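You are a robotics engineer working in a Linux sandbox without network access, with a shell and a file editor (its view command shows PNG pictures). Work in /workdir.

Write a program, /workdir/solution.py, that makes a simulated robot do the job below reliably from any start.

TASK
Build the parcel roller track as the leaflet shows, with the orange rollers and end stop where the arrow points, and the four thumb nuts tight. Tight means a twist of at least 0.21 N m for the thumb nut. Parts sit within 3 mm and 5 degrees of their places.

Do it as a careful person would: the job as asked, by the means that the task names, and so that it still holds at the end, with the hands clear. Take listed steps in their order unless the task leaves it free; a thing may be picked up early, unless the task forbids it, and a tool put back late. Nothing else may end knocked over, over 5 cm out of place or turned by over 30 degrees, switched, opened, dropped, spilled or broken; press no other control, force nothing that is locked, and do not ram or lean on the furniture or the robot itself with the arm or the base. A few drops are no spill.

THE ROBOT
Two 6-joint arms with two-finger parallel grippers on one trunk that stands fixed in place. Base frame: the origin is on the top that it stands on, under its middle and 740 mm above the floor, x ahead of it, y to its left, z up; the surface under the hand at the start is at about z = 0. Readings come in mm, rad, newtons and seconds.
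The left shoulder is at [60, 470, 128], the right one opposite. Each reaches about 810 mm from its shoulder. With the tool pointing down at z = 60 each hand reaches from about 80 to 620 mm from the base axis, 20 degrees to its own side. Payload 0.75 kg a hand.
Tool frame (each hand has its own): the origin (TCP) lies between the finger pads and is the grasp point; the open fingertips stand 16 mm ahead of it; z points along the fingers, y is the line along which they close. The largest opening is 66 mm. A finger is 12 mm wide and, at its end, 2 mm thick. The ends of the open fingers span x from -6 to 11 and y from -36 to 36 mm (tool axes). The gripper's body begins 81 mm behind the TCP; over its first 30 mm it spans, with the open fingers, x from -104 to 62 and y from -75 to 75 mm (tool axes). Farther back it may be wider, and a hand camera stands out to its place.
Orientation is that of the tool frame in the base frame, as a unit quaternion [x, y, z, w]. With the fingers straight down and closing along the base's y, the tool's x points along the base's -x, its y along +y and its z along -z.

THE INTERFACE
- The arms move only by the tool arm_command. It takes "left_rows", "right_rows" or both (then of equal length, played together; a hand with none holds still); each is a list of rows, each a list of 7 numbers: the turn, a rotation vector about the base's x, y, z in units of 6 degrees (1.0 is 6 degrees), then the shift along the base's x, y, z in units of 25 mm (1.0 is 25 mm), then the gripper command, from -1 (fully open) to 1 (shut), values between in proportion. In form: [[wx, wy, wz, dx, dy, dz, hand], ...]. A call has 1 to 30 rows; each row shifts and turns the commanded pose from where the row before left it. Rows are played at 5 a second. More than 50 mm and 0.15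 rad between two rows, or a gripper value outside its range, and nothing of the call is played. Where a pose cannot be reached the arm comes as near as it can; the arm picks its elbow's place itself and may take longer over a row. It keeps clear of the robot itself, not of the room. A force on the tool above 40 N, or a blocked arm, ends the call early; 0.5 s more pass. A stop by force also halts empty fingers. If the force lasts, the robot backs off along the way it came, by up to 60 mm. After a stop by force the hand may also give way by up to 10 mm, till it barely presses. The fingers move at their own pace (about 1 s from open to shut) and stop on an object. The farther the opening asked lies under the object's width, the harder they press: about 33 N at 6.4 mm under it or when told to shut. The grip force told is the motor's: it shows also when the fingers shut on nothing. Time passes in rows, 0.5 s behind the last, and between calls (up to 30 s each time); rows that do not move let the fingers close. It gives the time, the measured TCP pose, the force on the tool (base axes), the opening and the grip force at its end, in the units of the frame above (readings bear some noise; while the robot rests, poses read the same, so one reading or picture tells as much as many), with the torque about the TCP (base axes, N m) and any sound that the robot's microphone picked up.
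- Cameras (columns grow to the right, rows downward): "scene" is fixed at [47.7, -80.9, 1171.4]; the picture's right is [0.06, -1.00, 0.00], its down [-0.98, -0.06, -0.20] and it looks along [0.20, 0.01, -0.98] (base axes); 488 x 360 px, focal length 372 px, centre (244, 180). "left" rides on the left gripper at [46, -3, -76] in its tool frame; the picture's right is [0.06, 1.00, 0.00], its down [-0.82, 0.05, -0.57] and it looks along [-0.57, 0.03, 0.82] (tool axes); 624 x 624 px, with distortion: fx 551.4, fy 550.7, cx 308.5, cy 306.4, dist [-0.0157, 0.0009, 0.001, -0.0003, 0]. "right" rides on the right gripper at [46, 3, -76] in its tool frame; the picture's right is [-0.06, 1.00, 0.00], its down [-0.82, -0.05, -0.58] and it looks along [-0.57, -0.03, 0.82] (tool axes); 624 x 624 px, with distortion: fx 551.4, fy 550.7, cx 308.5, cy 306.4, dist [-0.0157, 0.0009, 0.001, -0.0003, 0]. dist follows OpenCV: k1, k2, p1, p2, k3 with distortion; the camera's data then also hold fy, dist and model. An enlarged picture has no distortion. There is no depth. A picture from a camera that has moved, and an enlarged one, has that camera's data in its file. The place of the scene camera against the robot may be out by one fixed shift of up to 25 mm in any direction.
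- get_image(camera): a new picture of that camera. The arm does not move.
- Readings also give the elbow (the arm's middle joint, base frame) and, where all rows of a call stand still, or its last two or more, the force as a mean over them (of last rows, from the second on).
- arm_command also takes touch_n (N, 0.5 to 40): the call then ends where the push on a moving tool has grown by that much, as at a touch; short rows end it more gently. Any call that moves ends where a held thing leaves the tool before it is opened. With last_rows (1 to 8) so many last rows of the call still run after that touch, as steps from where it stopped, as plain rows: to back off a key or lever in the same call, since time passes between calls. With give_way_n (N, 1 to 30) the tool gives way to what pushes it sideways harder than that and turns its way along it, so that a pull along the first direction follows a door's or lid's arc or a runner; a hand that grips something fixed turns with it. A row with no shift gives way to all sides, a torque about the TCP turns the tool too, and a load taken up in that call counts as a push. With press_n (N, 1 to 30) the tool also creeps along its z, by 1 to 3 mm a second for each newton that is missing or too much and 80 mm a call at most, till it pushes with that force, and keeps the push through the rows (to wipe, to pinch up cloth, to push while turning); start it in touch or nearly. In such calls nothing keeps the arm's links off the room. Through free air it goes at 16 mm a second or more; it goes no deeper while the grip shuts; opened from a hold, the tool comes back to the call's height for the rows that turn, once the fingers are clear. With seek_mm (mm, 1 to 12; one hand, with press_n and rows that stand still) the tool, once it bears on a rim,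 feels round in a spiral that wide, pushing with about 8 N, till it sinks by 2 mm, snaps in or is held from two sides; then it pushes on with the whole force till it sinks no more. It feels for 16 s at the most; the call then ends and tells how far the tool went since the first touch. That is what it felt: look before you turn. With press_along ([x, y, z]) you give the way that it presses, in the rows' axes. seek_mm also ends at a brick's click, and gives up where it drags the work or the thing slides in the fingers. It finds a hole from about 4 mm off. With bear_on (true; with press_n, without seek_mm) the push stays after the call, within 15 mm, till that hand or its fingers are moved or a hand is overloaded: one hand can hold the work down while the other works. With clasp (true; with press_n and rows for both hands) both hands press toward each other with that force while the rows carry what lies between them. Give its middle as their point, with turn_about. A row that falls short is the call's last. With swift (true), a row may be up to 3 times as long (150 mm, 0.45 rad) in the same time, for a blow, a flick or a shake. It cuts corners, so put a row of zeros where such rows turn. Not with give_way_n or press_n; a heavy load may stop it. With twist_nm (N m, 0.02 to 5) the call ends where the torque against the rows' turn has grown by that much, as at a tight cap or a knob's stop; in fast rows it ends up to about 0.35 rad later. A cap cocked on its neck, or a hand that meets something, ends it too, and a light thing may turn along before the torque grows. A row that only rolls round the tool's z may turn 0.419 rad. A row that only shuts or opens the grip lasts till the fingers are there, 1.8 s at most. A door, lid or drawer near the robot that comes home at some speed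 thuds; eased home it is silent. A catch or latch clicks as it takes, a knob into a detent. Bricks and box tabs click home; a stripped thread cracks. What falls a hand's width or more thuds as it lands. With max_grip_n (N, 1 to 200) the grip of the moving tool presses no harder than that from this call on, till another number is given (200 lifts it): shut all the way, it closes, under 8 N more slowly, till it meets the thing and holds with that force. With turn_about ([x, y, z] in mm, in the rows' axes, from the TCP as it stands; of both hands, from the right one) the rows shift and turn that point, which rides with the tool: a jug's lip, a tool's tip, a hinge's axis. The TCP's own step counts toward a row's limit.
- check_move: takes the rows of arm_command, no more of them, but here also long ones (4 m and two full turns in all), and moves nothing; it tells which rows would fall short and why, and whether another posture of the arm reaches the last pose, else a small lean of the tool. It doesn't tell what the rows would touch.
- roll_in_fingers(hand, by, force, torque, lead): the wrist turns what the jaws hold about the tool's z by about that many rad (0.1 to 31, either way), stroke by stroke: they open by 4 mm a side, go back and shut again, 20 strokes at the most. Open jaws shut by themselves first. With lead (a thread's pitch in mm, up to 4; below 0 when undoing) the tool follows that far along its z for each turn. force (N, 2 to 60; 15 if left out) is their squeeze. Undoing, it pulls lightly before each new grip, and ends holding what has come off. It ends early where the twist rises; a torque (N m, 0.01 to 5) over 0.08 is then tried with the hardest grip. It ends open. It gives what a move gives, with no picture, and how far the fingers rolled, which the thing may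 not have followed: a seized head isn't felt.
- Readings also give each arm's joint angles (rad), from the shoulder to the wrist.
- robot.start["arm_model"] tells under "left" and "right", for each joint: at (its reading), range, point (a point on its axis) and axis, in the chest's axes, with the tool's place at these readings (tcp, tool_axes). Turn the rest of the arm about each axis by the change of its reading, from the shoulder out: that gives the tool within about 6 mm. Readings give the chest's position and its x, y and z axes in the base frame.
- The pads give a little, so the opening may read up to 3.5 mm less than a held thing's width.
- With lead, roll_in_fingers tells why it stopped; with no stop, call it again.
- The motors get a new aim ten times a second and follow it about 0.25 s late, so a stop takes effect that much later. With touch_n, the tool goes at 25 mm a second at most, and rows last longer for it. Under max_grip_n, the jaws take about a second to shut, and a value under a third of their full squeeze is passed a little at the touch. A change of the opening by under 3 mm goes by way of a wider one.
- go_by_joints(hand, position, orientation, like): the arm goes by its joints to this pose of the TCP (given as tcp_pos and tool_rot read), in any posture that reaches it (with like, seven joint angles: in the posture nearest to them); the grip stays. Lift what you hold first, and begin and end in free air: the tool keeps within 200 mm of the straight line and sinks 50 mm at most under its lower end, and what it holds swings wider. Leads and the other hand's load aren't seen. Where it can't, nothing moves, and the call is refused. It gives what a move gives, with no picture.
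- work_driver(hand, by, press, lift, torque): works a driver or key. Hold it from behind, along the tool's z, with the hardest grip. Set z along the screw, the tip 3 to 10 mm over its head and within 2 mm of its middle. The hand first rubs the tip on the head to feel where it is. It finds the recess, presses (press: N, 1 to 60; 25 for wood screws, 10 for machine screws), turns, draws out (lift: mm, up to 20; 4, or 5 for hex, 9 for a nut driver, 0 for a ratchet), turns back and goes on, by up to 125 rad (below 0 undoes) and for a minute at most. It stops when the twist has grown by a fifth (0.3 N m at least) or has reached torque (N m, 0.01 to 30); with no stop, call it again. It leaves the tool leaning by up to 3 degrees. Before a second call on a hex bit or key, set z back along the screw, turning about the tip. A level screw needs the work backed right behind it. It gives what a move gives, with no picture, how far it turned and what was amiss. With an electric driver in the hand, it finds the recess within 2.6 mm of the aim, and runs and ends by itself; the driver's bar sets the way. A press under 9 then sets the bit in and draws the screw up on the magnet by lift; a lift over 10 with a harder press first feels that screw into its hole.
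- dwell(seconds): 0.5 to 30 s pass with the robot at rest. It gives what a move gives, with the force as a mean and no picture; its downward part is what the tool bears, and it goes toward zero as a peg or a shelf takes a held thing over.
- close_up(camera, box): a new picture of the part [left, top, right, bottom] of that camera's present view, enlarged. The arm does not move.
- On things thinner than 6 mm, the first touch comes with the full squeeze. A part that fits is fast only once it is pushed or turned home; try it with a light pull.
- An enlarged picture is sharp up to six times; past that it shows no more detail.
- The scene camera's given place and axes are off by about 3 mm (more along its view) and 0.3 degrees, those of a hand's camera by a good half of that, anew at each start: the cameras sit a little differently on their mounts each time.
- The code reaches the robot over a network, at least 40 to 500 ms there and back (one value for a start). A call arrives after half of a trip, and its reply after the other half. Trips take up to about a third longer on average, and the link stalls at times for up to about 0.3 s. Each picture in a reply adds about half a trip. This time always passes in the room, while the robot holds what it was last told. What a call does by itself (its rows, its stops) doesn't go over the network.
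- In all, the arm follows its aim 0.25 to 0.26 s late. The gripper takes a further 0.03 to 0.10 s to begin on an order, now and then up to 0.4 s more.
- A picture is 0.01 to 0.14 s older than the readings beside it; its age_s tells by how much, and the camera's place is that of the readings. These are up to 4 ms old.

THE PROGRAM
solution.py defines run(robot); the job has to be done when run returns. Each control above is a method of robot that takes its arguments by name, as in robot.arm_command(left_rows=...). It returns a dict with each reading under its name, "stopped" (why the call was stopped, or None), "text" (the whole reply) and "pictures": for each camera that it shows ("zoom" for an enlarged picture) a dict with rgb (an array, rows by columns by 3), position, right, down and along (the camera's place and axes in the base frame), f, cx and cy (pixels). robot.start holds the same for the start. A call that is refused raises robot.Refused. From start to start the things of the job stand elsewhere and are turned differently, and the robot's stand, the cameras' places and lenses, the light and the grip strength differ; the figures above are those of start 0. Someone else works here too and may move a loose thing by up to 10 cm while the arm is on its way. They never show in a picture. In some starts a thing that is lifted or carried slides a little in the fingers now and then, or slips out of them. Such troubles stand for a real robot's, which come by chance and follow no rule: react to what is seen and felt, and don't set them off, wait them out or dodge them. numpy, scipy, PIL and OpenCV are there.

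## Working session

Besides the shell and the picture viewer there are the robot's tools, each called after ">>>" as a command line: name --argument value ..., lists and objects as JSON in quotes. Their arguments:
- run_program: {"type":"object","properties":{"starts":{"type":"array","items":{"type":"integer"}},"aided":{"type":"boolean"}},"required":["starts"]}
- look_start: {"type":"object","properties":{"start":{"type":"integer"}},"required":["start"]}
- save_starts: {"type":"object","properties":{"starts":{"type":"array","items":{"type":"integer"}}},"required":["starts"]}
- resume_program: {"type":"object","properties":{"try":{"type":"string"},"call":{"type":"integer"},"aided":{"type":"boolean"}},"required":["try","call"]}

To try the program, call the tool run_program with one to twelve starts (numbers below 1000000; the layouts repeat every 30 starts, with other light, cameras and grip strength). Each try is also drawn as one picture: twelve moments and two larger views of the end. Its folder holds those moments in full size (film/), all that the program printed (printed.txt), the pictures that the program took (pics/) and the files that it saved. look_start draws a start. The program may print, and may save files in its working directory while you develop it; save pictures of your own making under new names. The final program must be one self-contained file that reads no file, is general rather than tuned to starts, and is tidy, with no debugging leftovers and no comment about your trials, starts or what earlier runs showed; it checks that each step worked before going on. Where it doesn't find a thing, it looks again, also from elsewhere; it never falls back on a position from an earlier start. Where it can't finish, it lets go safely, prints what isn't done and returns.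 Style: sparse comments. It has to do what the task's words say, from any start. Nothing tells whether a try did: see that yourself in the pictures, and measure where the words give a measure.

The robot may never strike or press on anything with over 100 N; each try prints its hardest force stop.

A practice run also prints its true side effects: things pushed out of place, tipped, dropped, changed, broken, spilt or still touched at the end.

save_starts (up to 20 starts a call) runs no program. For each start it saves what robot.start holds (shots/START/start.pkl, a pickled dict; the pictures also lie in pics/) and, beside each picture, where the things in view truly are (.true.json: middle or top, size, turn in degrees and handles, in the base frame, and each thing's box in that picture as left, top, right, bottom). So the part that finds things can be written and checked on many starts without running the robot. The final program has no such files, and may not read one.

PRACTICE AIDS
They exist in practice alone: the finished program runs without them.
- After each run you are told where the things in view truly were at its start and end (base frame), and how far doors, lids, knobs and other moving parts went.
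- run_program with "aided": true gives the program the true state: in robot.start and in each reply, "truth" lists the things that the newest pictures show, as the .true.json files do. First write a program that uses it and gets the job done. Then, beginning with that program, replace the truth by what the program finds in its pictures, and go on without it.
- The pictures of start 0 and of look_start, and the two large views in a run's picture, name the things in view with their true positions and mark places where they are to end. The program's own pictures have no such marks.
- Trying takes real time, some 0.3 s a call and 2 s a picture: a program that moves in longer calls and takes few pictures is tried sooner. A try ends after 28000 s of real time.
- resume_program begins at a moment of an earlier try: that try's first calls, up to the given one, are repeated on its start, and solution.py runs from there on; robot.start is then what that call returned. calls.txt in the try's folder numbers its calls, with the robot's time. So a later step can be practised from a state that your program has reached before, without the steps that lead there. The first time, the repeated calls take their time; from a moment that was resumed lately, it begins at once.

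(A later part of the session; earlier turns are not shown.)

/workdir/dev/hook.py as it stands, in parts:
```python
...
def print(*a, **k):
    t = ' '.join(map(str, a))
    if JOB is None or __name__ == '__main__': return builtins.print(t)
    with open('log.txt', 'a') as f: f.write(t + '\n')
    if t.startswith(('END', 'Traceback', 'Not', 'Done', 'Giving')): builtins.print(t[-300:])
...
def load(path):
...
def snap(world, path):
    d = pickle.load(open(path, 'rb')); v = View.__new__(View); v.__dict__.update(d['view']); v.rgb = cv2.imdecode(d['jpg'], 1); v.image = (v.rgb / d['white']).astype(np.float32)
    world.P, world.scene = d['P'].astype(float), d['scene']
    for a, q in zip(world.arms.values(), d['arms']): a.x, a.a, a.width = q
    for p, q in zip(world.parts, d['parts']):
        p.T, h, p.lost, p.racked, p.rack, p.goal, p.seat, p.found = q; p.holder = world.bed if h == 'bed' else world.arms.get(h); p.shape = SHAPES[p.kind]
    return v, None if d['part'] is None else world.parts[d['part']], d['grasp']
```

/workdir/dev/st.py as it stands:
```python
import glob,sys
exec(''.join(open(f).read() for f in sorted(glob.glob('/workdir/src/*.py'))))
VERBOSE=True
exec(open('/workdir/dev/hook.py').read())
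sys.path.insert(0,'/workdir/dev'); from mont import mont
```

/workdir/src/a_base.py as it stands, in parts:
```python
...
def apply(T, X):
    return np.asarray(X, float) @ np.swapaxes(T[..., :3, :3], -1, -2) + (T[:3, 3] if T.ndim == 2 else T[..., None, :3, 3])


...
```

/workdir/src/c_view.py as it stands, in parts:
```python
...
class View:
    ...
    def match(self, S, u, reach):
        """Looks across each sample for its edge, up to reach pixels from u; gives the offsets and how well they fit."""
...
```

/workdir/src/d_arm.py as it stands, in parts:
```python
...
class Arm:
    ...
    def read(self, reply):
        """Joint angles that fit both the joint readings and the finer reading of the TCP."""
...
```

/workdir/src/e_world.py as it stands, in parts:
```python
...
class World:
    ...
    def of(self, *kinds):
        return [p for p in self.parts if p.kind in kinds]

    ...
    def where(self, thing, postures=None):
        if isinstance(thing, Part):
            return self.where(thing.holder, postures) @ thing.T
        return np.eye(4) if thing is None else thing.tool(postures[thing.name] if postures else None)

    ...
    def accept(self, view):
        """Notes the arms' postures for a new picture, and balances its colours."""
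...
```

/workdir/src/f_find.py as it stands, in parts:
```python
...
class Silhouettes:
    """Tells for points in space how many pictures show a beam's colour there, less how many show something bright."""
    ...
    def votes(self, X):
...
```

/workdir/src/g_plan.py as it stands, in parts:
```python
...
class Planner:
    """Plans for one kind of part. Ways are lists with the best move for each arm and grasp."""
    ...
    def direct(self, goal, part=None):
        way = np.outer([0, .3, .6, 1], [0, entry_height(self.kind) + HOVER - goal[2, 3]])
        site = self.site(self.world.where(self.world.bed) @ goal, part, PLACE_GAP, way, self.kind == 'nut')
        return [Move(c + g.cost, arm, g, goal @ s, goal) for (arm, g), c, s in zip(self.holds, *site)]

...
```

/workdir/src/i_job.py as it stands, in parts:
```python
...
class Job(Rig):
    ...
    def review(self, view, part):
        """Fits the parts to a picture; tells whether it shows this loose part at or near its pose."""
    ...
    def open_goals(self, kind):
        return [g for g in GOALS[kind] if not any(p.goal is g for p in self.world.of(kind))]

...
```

```bash
cd /workdir && sed -n 50,90p runs/033_start7/log.txt | cut -c1-200; echo; sed -n 88,135p runs/033_start6/log.txt | cut -c1-200; cat dev/show.py
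```

```text
   v39 r sh0.64 bed(307.7 37.7 -93.66)  low:sto0.05
   v41 r sh0.75 bed(307.3 37.6 -93.70)  low:ste0.43
   v43 r sh0.74 bed(307.2 37.6 -93.73)  low:ste0.10
   v45 r sh0.73 bed(307.2 37.6 -93.72)  low:
   v47 r sh0.68 bed(307.3 37.6 -93.71)  low:ora0.44
   v16 s sh0.83 bed(307.2 37.6 -93.71)  low:ste0.48 ste0.32
== rail call 48 t 97 lost []
  pick rail at [279. 235.  -0.] cost 5.4: left x0 face0 tilt10 goal [ 0. 60. 11.]
      g51 z79.3 e[0.78 0.88 0.45] r[0.01 0.11 0.02] f[0. 0. 2.]
   v52 l sh0.64 bed(307.8 37.1 -93.71) rail 265:0.45 low:rai0.45
   acquire rail False [279. 235.  -0.]
   slide 0 1.18
      g55 z55.2 e[-0.17 -0.26 -0.63] r[ 0.05  0.05 -0.14] f[1. 1. 1.]
   v56 l sh0.65 bed(307.8 37.1 -93.72) rail 294:0.62 low:
   slide 14 1.09
      g58 z55.2 e[ 0.5  -0.82  0.79] r[0.12 0.03 0.18] f[ 4. -3. -1.]
      g59 z29.1 e[-0.59  0.66 -0.74] r[ 0.2  -0.02  0.1 ] f[ 0. -1.  1.]
      g60 z23.2 e[ 0.44 -0.02 -0.96] r[ 0.2  -0.1   0.15] f[0. 0. 1.]
   width 17.30
      rise62 z86.4 f[ 0. -1. -4.]
Trying again: the notched rail is not to be seen in the fingers
      rise64 z100.3 f[ 0. -1. -5.]
      rise65 z113.5 f[ 0. -0. -5.]
      rise66 z126.7 f[ 1. -0. -4.]
== rail call 67 t 133 lost []
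      g69 z116.2 e[-1.19 -0.29 -1.39] r[ 0.24  0.3  -0.1 ] f[ 1. -0.  0.]
      g71 z109.2 e[-0.36  0.25 -0.93] r[ 0.23  0.   -0.01] f[ 5. -7. -0.]
Trying again: the notched rail is not to be seen in the fingers
      rise74 z124.8 f[-1.  1. -4.]
  instead left x0 face0 tilt10 relay(185,60)
== rail call 75 t 158 lost []
      g79 z56.2 e[ 0.27 -0.25 -0.92] r[0.07 0.07 0.04] f[-0. -1. -0.]
Trying again: the notched rail is not to be seen in the fingers
      rise81 z68.5 f[ 0. -1. -5.]
      rise82 z82.5 f[ 0. -0. -5.]
      rise83 z96.2 f[ 0. -0. -5.]
      rise84 z110.0 f[ 1. -1. -3.]
      rise85 z123.4 f[ 0. -0. -4.]
  instead left x0 face0 tilt10 relay(170,-60)
== rail call 86 t 191 lost []
      g88 z56.2 e[ 0.07 -0.06 -1.16] r[ 0.19 -0.03  0.06] f[ 0. -2.  1.]

   slide -20 0.98
      g89 z54.0 e[1.93 0.2  2.82] r[ 0.02  0.16 -0.13] f[-2. -3.  0.]
   v90 r sh0.27 bed(292.0 3.2 -88.15) rail 294:0.02 low:rai0.02
   acquire rail True [ 340. -232.    0.]
   slide -20 0.99
      g92 z54.0 e[ 1.15 -0.94 -0.23] r[ 0.04  0.16 -0.18] f[ 2.  2. -2.]
      g93 z28.0 e[-0.61 -1.11 -1.64] r[ 0.06  0.16 -0.12] f[ 0. -0.  1.]
      g94 z22.0 e[-0.29  0.49 -0.71] r[-0.05 -0.12  0.23] f[0. 0. 2.]
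   width 17.40
      rise96 z85.0 f[ 0.  1. -5.]
Trying again: the notched rail is not to be seen in the fingers
      rise99 z100.3 f[ 1.  1. -5.]
      rise100 z113.8 f[ 0. -0. -4.]
      rise101 z126.8 f[ 1.  0. -5.]
== rail call 101 t 178 lost []
      g103 z115.3 e[0.71 0.37 0.42] r[0.08 0.06 0.09] f[-0.  1.  0.]
      g107 z108.3 e[ 0.15 -0.22  0.65] r[-0.15 -0.03  0.04] f[ 2.  2. -0.]
Trying again: the notched rail is not to be seen in the fingers
      rise111 z121.0 f[ 0.  1. -4.]
  instead right x1 face0 tilt0 relay(170,-60)
== rail call 111 t 205 lost []
      g115 z55.0 e[ 0.45  0.17 -1.74] r[ 0.07 -0.11  0.18] f[-0.  1. -0.]
Trying again: the notched rail is not to be seen in the fingers
      rise118 z65.5 f[-0.  1. -5.]
      rise119 z79.4 f[ 0.  0. -4.]
      rise120 z94.8 f[-0.  0. -4.]
      rise121 z110.3 f[ 1.  1. -4.]
      rise122 z124.1 f[ 0.  1. -4.]
  instead right x1 face0 tilt0 relay(125,-120)
== rail call 122 t 234 lost []
      g124 z55.0 e[ 0.59 -0.64  1.16] r[-0.12  0.1  -0.02] f[-0.  0. -0.]
Trying again: the notched rail is not to be seen in the fingers
      rise127 z68.5 f[-0.  1. -4.]
      rise128 z81.3 f[-0.  1. -4.]
      rise129 z95.8 f[ 1.  1. -6.]
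      rise130 z109.1 f[-1.  0. -4.]
      rise131 z122.5 f[ 0.  1. -4.]
  instead right x1 face0 tilt0 relay(170,-165)
== rail call 131 t 259 lost []
      g133 z55.0 e[ 0.29  0.48 -0.49] r[0.03 0.03 0.17] f[ 0.  1. -0.]
   v134 r sh0.37 bed(292.0 3.5 -88.15) rail 308:0.38 slid[ 1.95 -0.41  0.83 -0.    0.98 -0.25] sd[1.24 1.1  1.42 0.38 0.63 0.44] low:rai0.38
      g135 z33.2 e[-0.43 -1.03 -1.05] r[-0.02  0.02  0.17] f[-0.  1. -0.]
      g136 z25.2 e[-0.4  -0.96 -1.02] r[0.   0.   0.17] f[-1.  0. -0.]
      g137 z21.2 e[ 0.44 -0.95 -0.07] r[-0.33 -0.07 -0.29] f[-1. -4.  2.]
      rise139 z79.5 f[ 0.  1. -2.]
== rail call 140 t 286 lost ['rail']
   v149 s sh0.81 bed(292.0 3.5 -88.15)  low:ora0.38 ste0.37
   slide -56 0.89
import sys,glob,cv2
sys.path.insert(0,'/workdir/dev'); from mont import mont
d=sys.argv[1]; ims=[]
for n in sys.argv[3:]:
    f=glob.glob('/workdir/runs/%s/v%04d_*.jpg'%(d,int(n)))[0]; im=cv2.imread(f); cv2.putText(im,f[-10:-4],(5,20),0,.6,(0,255,255),2); ims.append(im)
cv2.imwrite('/workdir/view/a.png',mont(ims,int(sys.argv[2]),624))
```

```bash
cd /workdir && sed -n 74,90p runs/033_start6/log.txt | cut -c1-160; ls runs/033_start7/pics | sed -n 40,60p | tr '\n' ' '; grep -h "slide" runs/033_*/log.txt | awk '{print $2}' | sort -n | uniq -c | tr '\n' ';'
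```

```text
   v71 r sh0.71 bed(292.4 3.2 -88.15) rail 218:0.65 slid[ 0.3   0.41 -0.85 -0.01 -1.38  0.29] sd[0.33 0.2  0.22 0.21 0.08 0.1 ] low:
   v72 l sh0.81 bed(292.4 3.2 -88.15) rail 316:0.86 slid[ 0.3   0.41 -0.85 -0.01 -1.38  0.29] sd[0.33 0.2  0.22 0.21 0.08 0.1 ] low:
      g73 z71.3 e[-0.25  0.04 -0.56] r[ 0.23  0.2  -0.05] f[-4.  5. -3.]
      g74 z62.9 e[ 0.78 -0.62  0.17] r[ 0.09  0.01 -0.14] f[ 1. -1.  0.]
      g75 z54.6 e[-0.07  0.07  0.14] r[ 0.1  0.1 -0.1] f[-0. -0. -1.]
      g76 z46.2 e[-0.37  0.27  0.24] r[ 0.14  0.17 -0.16] f[ 0. -0.  0.]
      g77 z37.8 e[-0.45 -0.37  0.66] r[ 0.05 -0.19 -0.13] f[ 1. -1. -0.]
      g78 z35.1 e[-0.32  0.1   0.62] r[ 0.18  0.05 -0.1 ] f[ 1. -1. -0.]
      rise80 z121.1 f[-0.  0. -3.]
   v82 l sh0.76 bed(292.1 3.0 -88.13) rail 196:0.82 off[-0.92 -0.29 -0.02  0.   -0.05 -0.18] low:
== rail call 82 t 146 lost []
  pick rail at [ 341. -232.   -0.] cost 3.9: right x1 face0 tilt0 goal [  0. -60.  11.]
      g85 z79.0 e[-0.63  0.35 -1.25] r[-0.14  0.06  0.26] f[-0.  0.  2.]
   v86 r sh0.66 bed(292.0 3.2 -88.15) rail 271:0.75 low:
   slide -20 0.98
      g89 z54.0 e[1.93 0.2  2.82] r[ 0.02  0.16 -0.13] f[-2. -3.  0.]
   v90 r sh0.27 bed(292.0 3.2 -88.15) rail 294:0.02 low:rai0.02
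030_left.png 032_left.json 032_left.png 035_left.json 035_left.png 037_left.json 037_left.png 043_right.json 043_right.png 046_right.json 046_right.png 048_right.json 048_right.png 051_right.json 051_right.png 053_right.json 053_right.png 056_right.json 056_right.png 058_right.json 058_right.png       1 -56;      1 -22;      4 -20;      1 -18;      1 -16;      2 -10;      2 -8;      2 -6;     20 -4;     15 -2;     35 0;     16 2;     19 4;      9 6;      1 8;      5 10;      2 12;      1 14;      1 16;      2 22;      1 24;
```

```bash
cd /workdir && sed -n 76,125p runs/033_start21/log.txt | cut -c1-170; echo ...; sed -n 280,300p runs/033_start21/log.txt | cut -c1-170
```

```text
      g73 z69.1 e[-0.78 -0.37  1.28] r[-0.28 -0.31 -0.02] f[ 1. -3.  1.]
      g74 z60.5 e[-0.79 -0.5   1.14] r[-0.56 -0.35 -0.02] f[ 0. -3.  2.]
      g75 z52.0 e[-0.67 -0.54  0.37] r[-0.45 -0.18 -0.09] f[-0. -1. -0.]
      g76 z43.4 e[-0.46 -0.63  0.45] r[-0.34 -0.26  0.02] f[ 0. -2.  0.]
      g77 z34.8 e[-0.74 -0.63  1.5 ] r[-0.6  -0.27 -0.06] f[ 1. -2.  1.]
      g78 z32.1 e[-0.46 -0.73  1.1 ] r[-0.25 -0.16 -0.  ] f[-1.  3. -0.]
      g79 z31.5 e[-0.36 -0.79  1.62] r[-0.26 -0.16 -0.07] f[-1.  4. -0.]
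      g80 z30.3 e[ 0.21 -0.87  1.96] r[-0.34 -0.14  0.12] f[-1.  1.  5.]
      rise82 z121.5 f[ 0. -0. -2.]
   v84 l sh0.77 bed(241.5 8.4 85.95) rail 216:0.79 off[-0.61  0.31  0.02 -0.01 -0.05  0.08] low:
== rail call 84 t 147 lost []
  pick rail at [ 361. -224.   -0.] cost 3.7: right x1 face0 tilt0 goal [ 0. 60. 11.]
      g87 z79.0 e[-0.37 -0.51 -0.51] r[-0.09  0.14 -0.09] f[1. 1. 2.]
   v88 r sh0.75 bed(241.5 8.5 85.95) rail 274:0.70 low:
   slide 22 1.02
      g91 z54.0 e[0.12 0.58 1.05] r[ 0.1  -0.08  0.06] f[-4. -2.  1.]
   v92 r sh0.19 bed(241.5 8.5 85.95) rail 323:0.01 low:rai0.01
   acquire rail True [ 361. -224.    0.]
   slide 22 0.96
      g94 z28.0 e[ 0.11 -0.17  0.42] r[-0.21  0.03 -0.23] f[0. 1. 1.]
      g95 z22.0 e[-0.37 -0.28  0.01] r[-0.27  0.08 -0.18] f[-0.  0.  1.]
   width 17.60
      rise97 z85.1 f[ 0.  0. -4.]
   v98 r sh0.46 bed(241.5 8.5 85.95) rail 313:0.38 slid[ 3.84 -0.41  0.58  0.26  0.04  0.2 ] sd[0.58 0.47 0.42 0.34 0.21 0.13] low:rai0.38
      g102 z115.5 e[ 0.3   0.78 -0.19] r[0.07 0.02 0.09] f[ 0. -0. -1.]
      g104 z108.5 e[ 0.69 -0.11  0.38] r[-0.05 -0.19 -0.25] f[1. 2. 0.]
   v105 l sh0.56 bed(241.8 9.0 85.94) rail 210:0.10 slid[14.5  -0.43 -0.27  0.23 -0.47  0.15] sd[0.55 0.34 0.45 0.45 0.22 0.12] low:rai0.10
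   v106 r sh0.80 bed(241.8 9.0 85.94) rail 320:0.81 slid[14.5  -0.43 -0.27  0.23 -0.47  0.15] sd[0.55 0.34 0.45 0.45 0.22 0.12] low:
      g107 z108.5 e[-0.87  0.33 -1.02] r[-0.03  0.18  0.26] f[ 2.  6. -1.]
      g108 z108.5 e[-1.02 -0.67 -0.98] r[-0.28  0.22 -0.01] f[ 1.  2. -4.]
      g109 z108.5 e[0.2  0.36 0.28] r[-0.02 -0.03 -0.04] f[ 1.  1. -3.]
   v110 l sh0.56 bed(241.9 9.0 85.96) rail 211:0.13 slid[14.47 -0.44 -0.23  0.24 -0.43  0.14] sd[0.33 0.25 0.24 0.32 0.1  0.09] low:rai0.13
   v111 r sh0.75 bed(241.9 9.0 85.96) rail 319:0.75 slid[14.47 -0.44 -0.23  0.24 -0.43  0.14] sd[0.33 0.25 0.24 0.32 0.1  0.09] low:
      g112 z105.9 e[-0.08  0.91 -0.38] r[-0.26 -0.03  0.  ] f[ 0. -1. -0.]
      g113 z102.9 e[0.23 1.36 0.44] r[ 0.07  0.19 -0.01] f[ 2.  5. -2.]
      g114 z102.9 e[ 0.05  0.25 -1.04] r[-0.01  0.18  0.  ] f[ 2.  7. -2.]
      g115 z93.4 e[ 0.2  -0.3   1.07] r[ 0.23 -0.17 -0.  ] f[1. 1. 1.]
   v116 l sh0.51 bed(241.8 9.1 85.98) rail 241:0.06 slid[13.95 -0.44 -0.93  0.26  2.31  0.08] sd[0.34 0.25 0.24 0.32 0.11 0.1 ] low:rai0.06
   v117 r sh0.77 bed(241.8 9.1 85.98) rail 316:0.80 slid[13.95 -0.44 -0.93  0.26  2.31  0.08] sd[0.34 0.25 0.24 0.32 0.11 0.1 ] low:
      rise118 z119.2 f[ 1.  2. -4.]
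      g119 z109.5 e[ 0.33 -0.86 -0.94] r[-0.11 -0.02 -0.04] f[ 1.  6. -2.]
   v120 l sh0.57 bed(241.8 9.1 85.99) rail 211:0.11 slid[13.88 -0.44 -1.17  0.26  2.99  0.08] sd[0.34 0.24 0.22 0.27 0.1  0.1 ] low:rai0.11
   v121 r sh0.83 bed(241.8 9.1 85.99) rail 317:0.85 slid[13.88 -0.44 -1.17  0.26  2.99  0.08] sd[0.34 0.24 0.22 0.27 0.1  0.1 ] low:
      g122 z106.1 e[-0.48 -0.86 -0.78] r[ 0.02  0.03 -0.1 ] f[ 1.  6. -2.]
      g123 z103.1 e[1.14 2.45 1.86] r[ 0.22 -0.31  0.11] f[-2. -4. -2.]
      g124 z103.1 e[ 0.64  0.36 -0.88] r[-0.25 -0.2   0.17] f[ 2.  6. -2.]
      g125 z103.1 e[-0.48 -0.3  -0.87] r[-0.13  0.06 -0.08] f[ 2.  5. -1.]
      g126 z103.1 e[0.36 0.75 1.07] r[ 0.16 -0.1  -0.16] f[-1.  0. -4.]
      g127 z103.1 e[-0.57 -0.87 -1.64] r[-0.21  0.07  0.22] f[ 1.  1. -2.]
      g128 z103.1 e[-0.47 -0.19  0.72] r[-0.16  0.07 -0.09] f[ 0.  0. -4.]
...
      g285 z92.9 e[0.21 0.2  0.95] r[ 0.08 -0.22 -0.12] f[2. 2. 1.]
   v286 l sh0.51 bed(241.7 9.5 86.00) rail 219:0.07 slid[ 3.25 -0.34 -8.28  0.55 42.59 -0.1 ] sd[0.43 0.33 0.24 0.31 0.09 0.13] low:rai0.07
   v287 r sh0.61 bed(241.7 9.5 86.00) rail 202:0.68 slid[ 3.25 -0.34 -8.28  0.55 42.59 -0.1 ] sd[0.43 0.33 0.24 0.31 0.09 0.13] low:
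      rise288 z117.9 f[-0.  1. -4.]
      g289 z108.5 e[-0.43 -0.43  0.14] r[-0.16 -0.09  0.37] f[0. 1. 0.]
      g290 z108.5 e[-0.15 -0.55 -1.05] r[-0.2   0.07  0.01] f[ 0. -0.  0.]
   v291 l sh0.58 bed(241.7 9.4 86.01) rail 186:0.11 slid[ 3.08 -0.39 -8.42  0.55 43.15 -0.13] sd[0.39 0.35 0.22 0.27 0.08 0.12] low:rai0.11
   v292 r sh0.63 bed(241.7 9.4 86.01) rail 196:0.70 slid[ 3.08 -0.39 -8.42  0.55 43.15 -0.13] sd[0.39 0.35 0.22 0.27 0.08 0.12] low:
      g293 z105.0 e[-0.19 -0.2  -0.42] r[-0.15  0.05 -0.14] f[ 0.  0. -1.]
      g294 z102.0 e[-0.13 -0.65 -0.31] r[-0.08 -0.02  0.27] f[0. 0. 0.]
      g295 z102.0 e[-0.05  0.74  0.93] r[ 0.13 -0.33  0.11] f[-1. -3. -1.]
      g296 z102.0 e[-0.23  0.29  0.69] r[ 0.09  0.24 -0.08] f[-0. -0. -1.]
      g297 z92.5 e[-0.12  0.42  0.04] r[ 0.21  0.09 -0.09] f[0. 1. 2.]
   v298 l sh0.53 bed(241.6 9.5 86.00) rail 214:0.06 slid[ 1.99 -0.4  -8.68  0.56 46.66 -0.28] sd[0.48 0.41 0.29 0.32 0.1  0.15] low:rai0.06
   v299 r sh0.62 bed(241.6 9.5 86.00) rail 152:0.73 slid[ 1.99 -0.4  -8.68  0.56 46.66 -0.28] sd[0.48 0.41 0.29 0.32 0.1  0.15] low:
      rise300 z119.5 f[ 0.  0. -5.]
Trying again: the notched rail does not go in
      rise302 z133.2 f[ 1.  1. -4.]
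  instead right x1 face0 tilt0 relay(215,-210)
== rail call 302 t 600 lost []
Trying again: no free way for the right arm
```

```bash
cd /workdir && ls runs/033_start7/pics | grep -i scene | tr '\n' ' '; cat runs/033_start7/pics/$(ls runs/033_start7/pics | grep scene.json | tail -1); sed -n 50,60p runs/033_start7/calls.txt | cut -c1-120; ls runs/033_start7/pics | sed -n 60,100p | tr '\n' ' '
```

```text
000_scene.json 000_scene.png 018_scene.json 018_scene.png 066_scene.json 066_scene.png 070_scene.json 070_scene.png {"position": [10.8, 73.6, 1072.9], "right": [-0.0884, -0.9961, 0.0], "down": [-0.9633, 0.0855, -0.2546], "along": [0.2536, -0.0225, -0.9671], "f": 456.6, "cx": 244.0, "cy": 180.0, "age_s": 0.073}50 107.4 s arm_command
51 108.5 s arm_command
52 108.6 s get_image
53 110.2 s get_image
54 111.6 s arm_command
55 113.1 s arm_command
56 113.2 s get_image
57 113.5 s get_image
58 115.0 s arm_command
59 117.0 s arm_command
60 118.1 s arm_command
058_right.png 065_left.json 065_left.png 066_scene.json 066_scene.png 069_left.json 069_left.png 070_scene.json 070_scene.png 077_left.json 077_left.png 088_right.json 088_right.png 089_left.json 089_left.png 098_left.json 098_left.png 109_left.json 109_left.png 120_left.json 120_left.png 131_left.json 131_left.png 144_left.json 144_left.png 156_left.json 156_left.png 169_left.json 169_left.png 179_left.json 179_left.png 192_left.json 192_left.png 206_left.json 206_left.png 219_left.json 219_left.png 233_left.json 233_left.png 246_left.json 246_left.png 
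```

```bash
cd /workdir && cat > dev/t38.py <<'E'
exec(open('/workdir/dev/st.py').read())
import json,re
def slide2(S,middle,along,dz,step=2.):
    n=int(S.half/step); x=step*np.arange(-2*n,2*n+1)
    X=middle+np.outer(x,along); v=0
    views=S.views
    for one in views:
        S.views=[one]; v=v+np.minimum(S.votes(X+[0,0,dz]),S.votes(X-[0,0,dz]))
    S.views=views
    score=np.convolve(v,np.ones(2*n+1),'valid')/(2*n+1)
    k=np.argmax(score-.25*abs(x[n:-n])/(2*S.half)); return x[n+k],score[k]
for st in (1,3,4,5,6,7,8,14,16,21):
    run='/workdir/runs/033_start%d'%st
    J,n=load(glob.glob(run+'/state_*_end.pkl')[0]); W=J.world
    scenes=sorted(glob.glob(run+'/pics/*_scene.json'))[2:]
    L=open(run+'/log.txt').read().split('\n'); out=[]; k=0
    for i,l in enumerate(L):
        if l.startswith('   v') and ' s sh' in l and k: break
        if l.startswith('   slide'):
            j=i-1 if L[i-1].startswith('   v') else i-2
            nv=int(re.match(r'   v(\d+)',L[j]).group(1))
            v,part,_=snap(W,run+'/snap/%04d.pkl'%nv); J.review(v,part)
            d=json.load(open(scenes[k])); d['rgb']=cv2.imread(scenes[k][:-4]+'png')[:,:,::-1]; k+=1
            sc=W.accept(View('scene',d)); T=W.where(part); r=[]
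            h=part.shape.hi[2]/2
            for views in ([v,sc],[v],[sc]):
                S=Silhouettes(W,views,part); r.append(slide2(S,apply(T,S.axis),T[:3,0],h-2)[0])
            out.append('%s %s>%d(%d,%d)'%(part.kind[0],l.split()[1],*r))
    print(st,' '.join(out))
E
python3 dev/t38.py | grep -v acquire
```

```text
1 r -4>-2(-2,-2) r -4>-2(-2,-2) r 4>2(2,0) r 4>0(0,0) b 0>0(2,0) b 0>2(2,0) b 0>2(0,2) b 0>2(0,2)
3 r -4>0(-2,0) r -4>0(-2,0) r 4>2(2,2) r 4>2(2,2) b 0>-2(-2,0) b 0>-2(-4,0) b -2>2(2,0) b -2>2(2,0)
4 r 6>2(2,2) r 6>2(2,2) r -4>0(0,0) r -4>0(0,0) b 0>2(2,0) b 0>2(4,0) b 0>0(0,0) b 0>0(-2,0)
5 r 4>2(2,2) r 4>2(2,2) r 6>0(2,0) r 6>2(2,0) b 0>0(-2,0) b 0>-2(-4,0) b -2>0(2,0) b -2>0(4,0)
6 r 4>2(2,0) r 4>2(4,0) r -20>-2(-2,-2) r -20>18(18,14)
7 r 0>0(2,0) r 14>0(2,0)
8 r 4>2(0,2) r 4>2(0,2) r 2>2(2,0) r 2>2(2,0) b 4>0(0,0) b 0>2(2,0) b 0>2(2,0) b 0>-2(-2,0) b 0>2(2,0)
14 r 6>0(2,0) r 6>0(2,0) r 4>0(2,0) r 4>0(2,0) b 2>2(2,0) b 0>2(2,0) b 2>0(0,0) b 0>2(2,0)
16 r -4>-2(-2,0) r -4>-2(-2,0) r -4>-2(-2,0) r -4>-2(-2,0) b -2>0(-2,0) b -2>-2(-2,0) b 0>-2(-2,0) b 0>-2(-2,0)
21 r 6>2(2,0) r 4>2(2,0) r 22>2(2,2) r 22>-20(-20,0)
```

```bash
cd /workdir && sed -n 738,752p runs/033_start16/log.txt | cut -c1-200; sed -n 488,535p runs/033_start4/log.txt | cut -c1-200; sed -n 596,600p runs/033_start4/calls.txt
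```

```text
      g973 z100.8 e[-0.36 -0.6   0.4 ] r[-0.08 -0.03  1.48] f[1. 1. 2.]
      g974 z87.8 e[-0.04  0.21 -0.68] r[-0.09  0.04  0.83] f[-0. -0.  1.]
   [976] arm_command stopped=stopped in row 22 (right hand): the torque grew by the amount asked | 
   tighten True twist 0.39 room 5.6 h 68.6
      rise986 z113.8 f[ 0.  1. -2.]
   v988 r sh0.69 bed(155.8 35.4 83.99) nut 78:0.60 off[ 0.11 -0.11  0.15 -0.03 -0.04  0.  ] low:rai0.48 ste0.38
== nut call 988 t 1438 lost []
   v991 r sh0.67 bed(155.8 35.4 84.00)  low:rai0.39
Trying again: no arm can bring a thumb nut to its place
== nut call 993 t 1450 lost []
   v996 r sh0.53 bed(155.8 35.4 84.00)  low:
Trying again: no arm can bring a thumb nut to its place
== nut call 998 t 1461 lost []
   v1001 r sh0.61 bed(155.7 35.4 84.00)  low:
Trying again: no arm can bring a thumb nut to its place
      g582 z19.0 e[-0.72  0.13 -0.55] r[0.02 0.24 0.45] f[-1. -1.  2.]
      g583 z19.0 e[ 0.37 -0.19  0.59] r[-0.08 -0.1   0.22] f[ 2.  0. -2.]
   width 25.00
      rise585 z84.4 f[ 1.  1. -3.]
   v586 r sh0.62 bed(231.3 23.8 -75.56) nut 80:0.86 slid[ 0.08 -0.73 -0.61  0.09  0.25  0.18] sd[0.84 0.73 0.77 0.35 0.43 0.15] low:
      g591 z113.8 e[0.29 0.33 0.26] r[-0.02  0.21 -0.1 ] f[ 0. -0.  1.]
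      g593 z106.8 e[ 0.56  0.65 -0.46] r[-0.03  0.11 -0.06] f[1. 2. 2.]
   v594 l sh0.63 bed(231.2 23.6 -75.55) nut 29:0.55 slid[ 0.37 -0.77 -0.95  0.08  0.24  0.18] sd[0.31 0.29 0.34 0.36 0.49 0.17] low:
   v595 r sh0.74 bed(231.2 23.6 -75.55) nut 79:0.51 slid[ 0.37 -0.77 -0.95  0.08  0.24  0.18] sd[0.31 0.29 0.34 0.36 0.49 0.17] low:
      g596 z103.6 e[ 0.23  0.25 -0.59] r[-0.09  0.09  0.23] f[0. 0. 0.]
      g597 z100.6 e[ 0.53  0.15 -0.67] r[ 0.05 -0.23  0.15] f[0. 1. 2.]
   [598] arm_command stopped=stopped in row 5 (right hand): the force on the tool passed its limit at 40 N (the readings are from after the stop) | 
   thread False z 82.3 [ 0.8  0.2 -3.4]
      rise600 z117.3 f[ 1. -0. -4.]
      g601 z107.1 e[0.56 0.26 0.98] r[0.15 0.15 0.22] f[-1.  0.  1.]
   v602 l sh0.78 bed(231.1 23.5 -75.52) nut 28:0.71 slid[ 0.21 -0.75 -1.09  0.09  0.18  0.18] sd[0.31 0.27 0.28 0.36 0.54 0.18] low:
   v603 r sh0.71 bed(231.1 23.5 -75.52) nut 78:0.49 slid[ 0.21 -0.75 -1.09  0.09  0.18  0.18] sd[0.31 0.27 0.28 0.36 0.54 0.18] low:rai0.48 nut0.49
      g604 z103.8 e[-0.54  0.03  0.8 ] r[-0.01  0.11  0.2 ] f[1. 0. 1.]
      g605 z100.8 e[-0.32 -0.38  0.13] r[-0.18  0.1  -0.21] f[ 0. -1.  2.]
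   [606] arm_command stopped=stopped in row 5 (right hand): the force on the tool passed its limit at 40 N (the readings are from after the stop) | 
   thread False z 82.4 [-0.8 -0.3 -2.2]
      rise608 z117.1 f[ 0.  0. -3.]
      g609 z107.3 e[ 0.19 -0.61  1.14] r[-0.04  0.05 -0.16] f[1. 0. 1.]
   v610 l sh0.74 bed(231.1 23.3 -75.49) nut 27:0.68 slid[-0.79 -0.7  -1.63  0.09  0.18  0.18] sd[0.39 0.3  0.32 0.49 1.15 0.18] low:
   v611 r sh0.72 bed(231.1 23.3 -75.49) nut 74:0.58 slid[-0.79 -0.7  -1.63  0.09  0.18  0.18] sd[0.39 0.3  0.32 0.49 1.15 0.18] low:
      g612 z106.8 e[ 0.81  0.21 -0.29] r[ 0.06 -0.08  0.2 ] f[-0. -2. -1.]
   v613 l sh0.73 bed(231.1 23.3 -75.49) nut 27:0.58 slid[-0.92 -0.7  -1.67  0.09  0.32  0.18] sd[0.33 0.25 0.29 0.48 1.04 0.17] low:
   v614 r sh0.73 bed(231.1 23.3 -75.49) nut 74:0.56 slid[-0.92 -0.7  -1.67  0.09  0.32  0.18] sd[0.33 0.25 0.29 0.48 1.04 0.17] low:
      g615 z104.4 e[0.17 1.47 2.6 ] r[ 0.36 -0.34  0.17] f[ 1. -1. -0.]
      g616 z104.4 e[-0.1  -0.96 -0.95] r[-0.14  0.18  0.12] f[1. 1. 1.]
      g617 z101.4 e[-0.62 -1.46 -0.46] r[-0.25  0.13  0.05] f[1. 0. 2.]
      g618 z101.4 e[-0.77 -0.19 -0.45] r[-0.13  0.08  0.11] f[-2. -4.  0.]
      g619 z101.4 e[0.21 0.09 0.49] r[ 0.07  0.08 -0.25] f[ 1.  1. -2.]
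   thread False z 81.9 [ 0.8  2.3 -3.5]
      rise622 z116.4 f[ 1.  0. -4.]
      g623 z107.9 e[-0.47 -1.51 -0.38] r[-0.42  0.37 -0.3 ] f[ 0. -0.  0.]
      g624 z107.9 e[-0.53  0.01 -0.18] r[-0.1  -0.13  0.09] f[ 1.  2. -2.]
   v625 l sh0.74 bed(231.0 23.3 -75.47) nut 27:0.51 slid[-1.04 -0.7  -1.64  0.09  0.42  0.18] sd[0.34 0.27 0.28 0.48 0.96 0.17] low:
   v626 r sh0.75 bed(231.0 23.3 -75.47) nut 74:0.55 slid[-1.04 -0.7  -1.64  0.09  0.42  0.18] sd[0.34 0.27 0.28 0.48 0.96 0.17] low:
      g627 z104.3 e[1.16 1.74 1.99] r[ 0.31 -0.31  0.04] f[-0. -1. -0.]
      g628 z104.3 e[-0.44  0.01 -0.95] r[-0.02  0.08 -0.06] f[1. 2. 0.]
      g629 z101.3 e[-0.2  -0.09 -0.19] r[-0.25  0.16 -0.07] f[-0. -1.  1.]
   thread True z 75.6 [ 0.8  1.  -0.4]
      g634 z112.8 e[-0.8  -1.57 -2.24] r[-0.57  0.19  0.23] f[ 0. -0. -3.]
      g636 z107.8 e[ 0.24 -0.67 -0.55] r[ 0.57 -0.46 -0.07] f[-0.  2.  2.]
      g637 z94.8 e[-0.2   0.51 -0.4 ] r[ 0.24 -0.04  0.05] f[0. 1. 0.]
      g641 z111.6 e[-0.41  0.67  1.32] r[0.31 0.01 0.02] f[-0. -0. -2.]
      g643 z106.6 e[-0.19 -0.17 -0.17] r[-0.2   0.12 -0.08] f[-0.  0.  1.]
596 1055.3 s arm_command
597 1056.4 s arm_command
598 1058.1 s arm_command
599 1060.4 s arm_command
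600 1061.7 s arm_command
```

```bash
cd /workdir && ls runs/033_start16/state_*nut.pkl | head -5 | tr '\n' ' '; grep "pick nut" runs/033_start16/log.txt; cat > dev/t39.py <<'E'
exec(open('/workdir/dev/st.py').read())
J,n=load('/workdir/runs/033_start16/state_0993_nut.pkl'); W=J.world
P=Planner(W,'nut'); goals=J.open_goals('nut'); part=[p for p in W.of('nut') if p.goal is None][0]
print('part',W.where(part)[:3,3],part.lost,'goal',[(W.where(W.bed)@g)[:3,3] for g in goals], 'leaflets',[T[:3,3] for T in W.leaflets])
site=P.site(W.where(part),part); print('site',site[0])
print('direct',[round(m.cost,1) for m in P.direct(goals[0])])
for p in W.parts:
    if p.goal is None: print(p.kind,W.where(p)[:3,3])
E
python3 dev/t39.py
```

```text
runs/033_start16/state_0674_nut.pkl runs/033_start16/state_0766_nut.pkl runs/033_start16/state_0865_nut.pkl runs/033_start16/state_0988_nut.pkl runs/033_start16/state_0993_nut.pkl   pick nut at [434. 167.  -0.] cost 4.4: left x0 face0 tilt0 goal [142. -60.  69.]
  pick nut at [329. 128.  -0.] cost 4.4: left x0 face0 tilt0 goal [142.  60.  69.]
  pick nut at [358. -75.  -0.] cost 3.8: right x0 face0 tilt0 goal [-142.  -60.   69.]
part [414.42 -20.65  -0.01] False goal [array([ 81.22, -99.53,  68.7 ])] leaflets [array([ 534.83, -802.81,    0.  ]), array([534.83, -12.81,   0.  ]), array([534.83, 777.19,   0.  ])]
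site [ inf 7.12 5.02 2.89 2.25  inf 2.58  inf  inf  inf 2.96 2.29 2.48 2.02  inf 2.52  inf  inf]
direct [np.float64(inf), np.float64(inf), np.float64(inf), np.float64(inf), np.float64(inf), np.float64(inf), np.float64(inf), np.float64(inf), np.float64(inf), np.float64(inf), np.float64(inf), np.float64(inf), np.float64(inf), np.float64(inf), np.float64(inf), np.float64(inf), np.float64(inf), np.float64(inf)]
bed [155.75  35.41   0.12]
nut [414.42 -20.65  -0.01]
```

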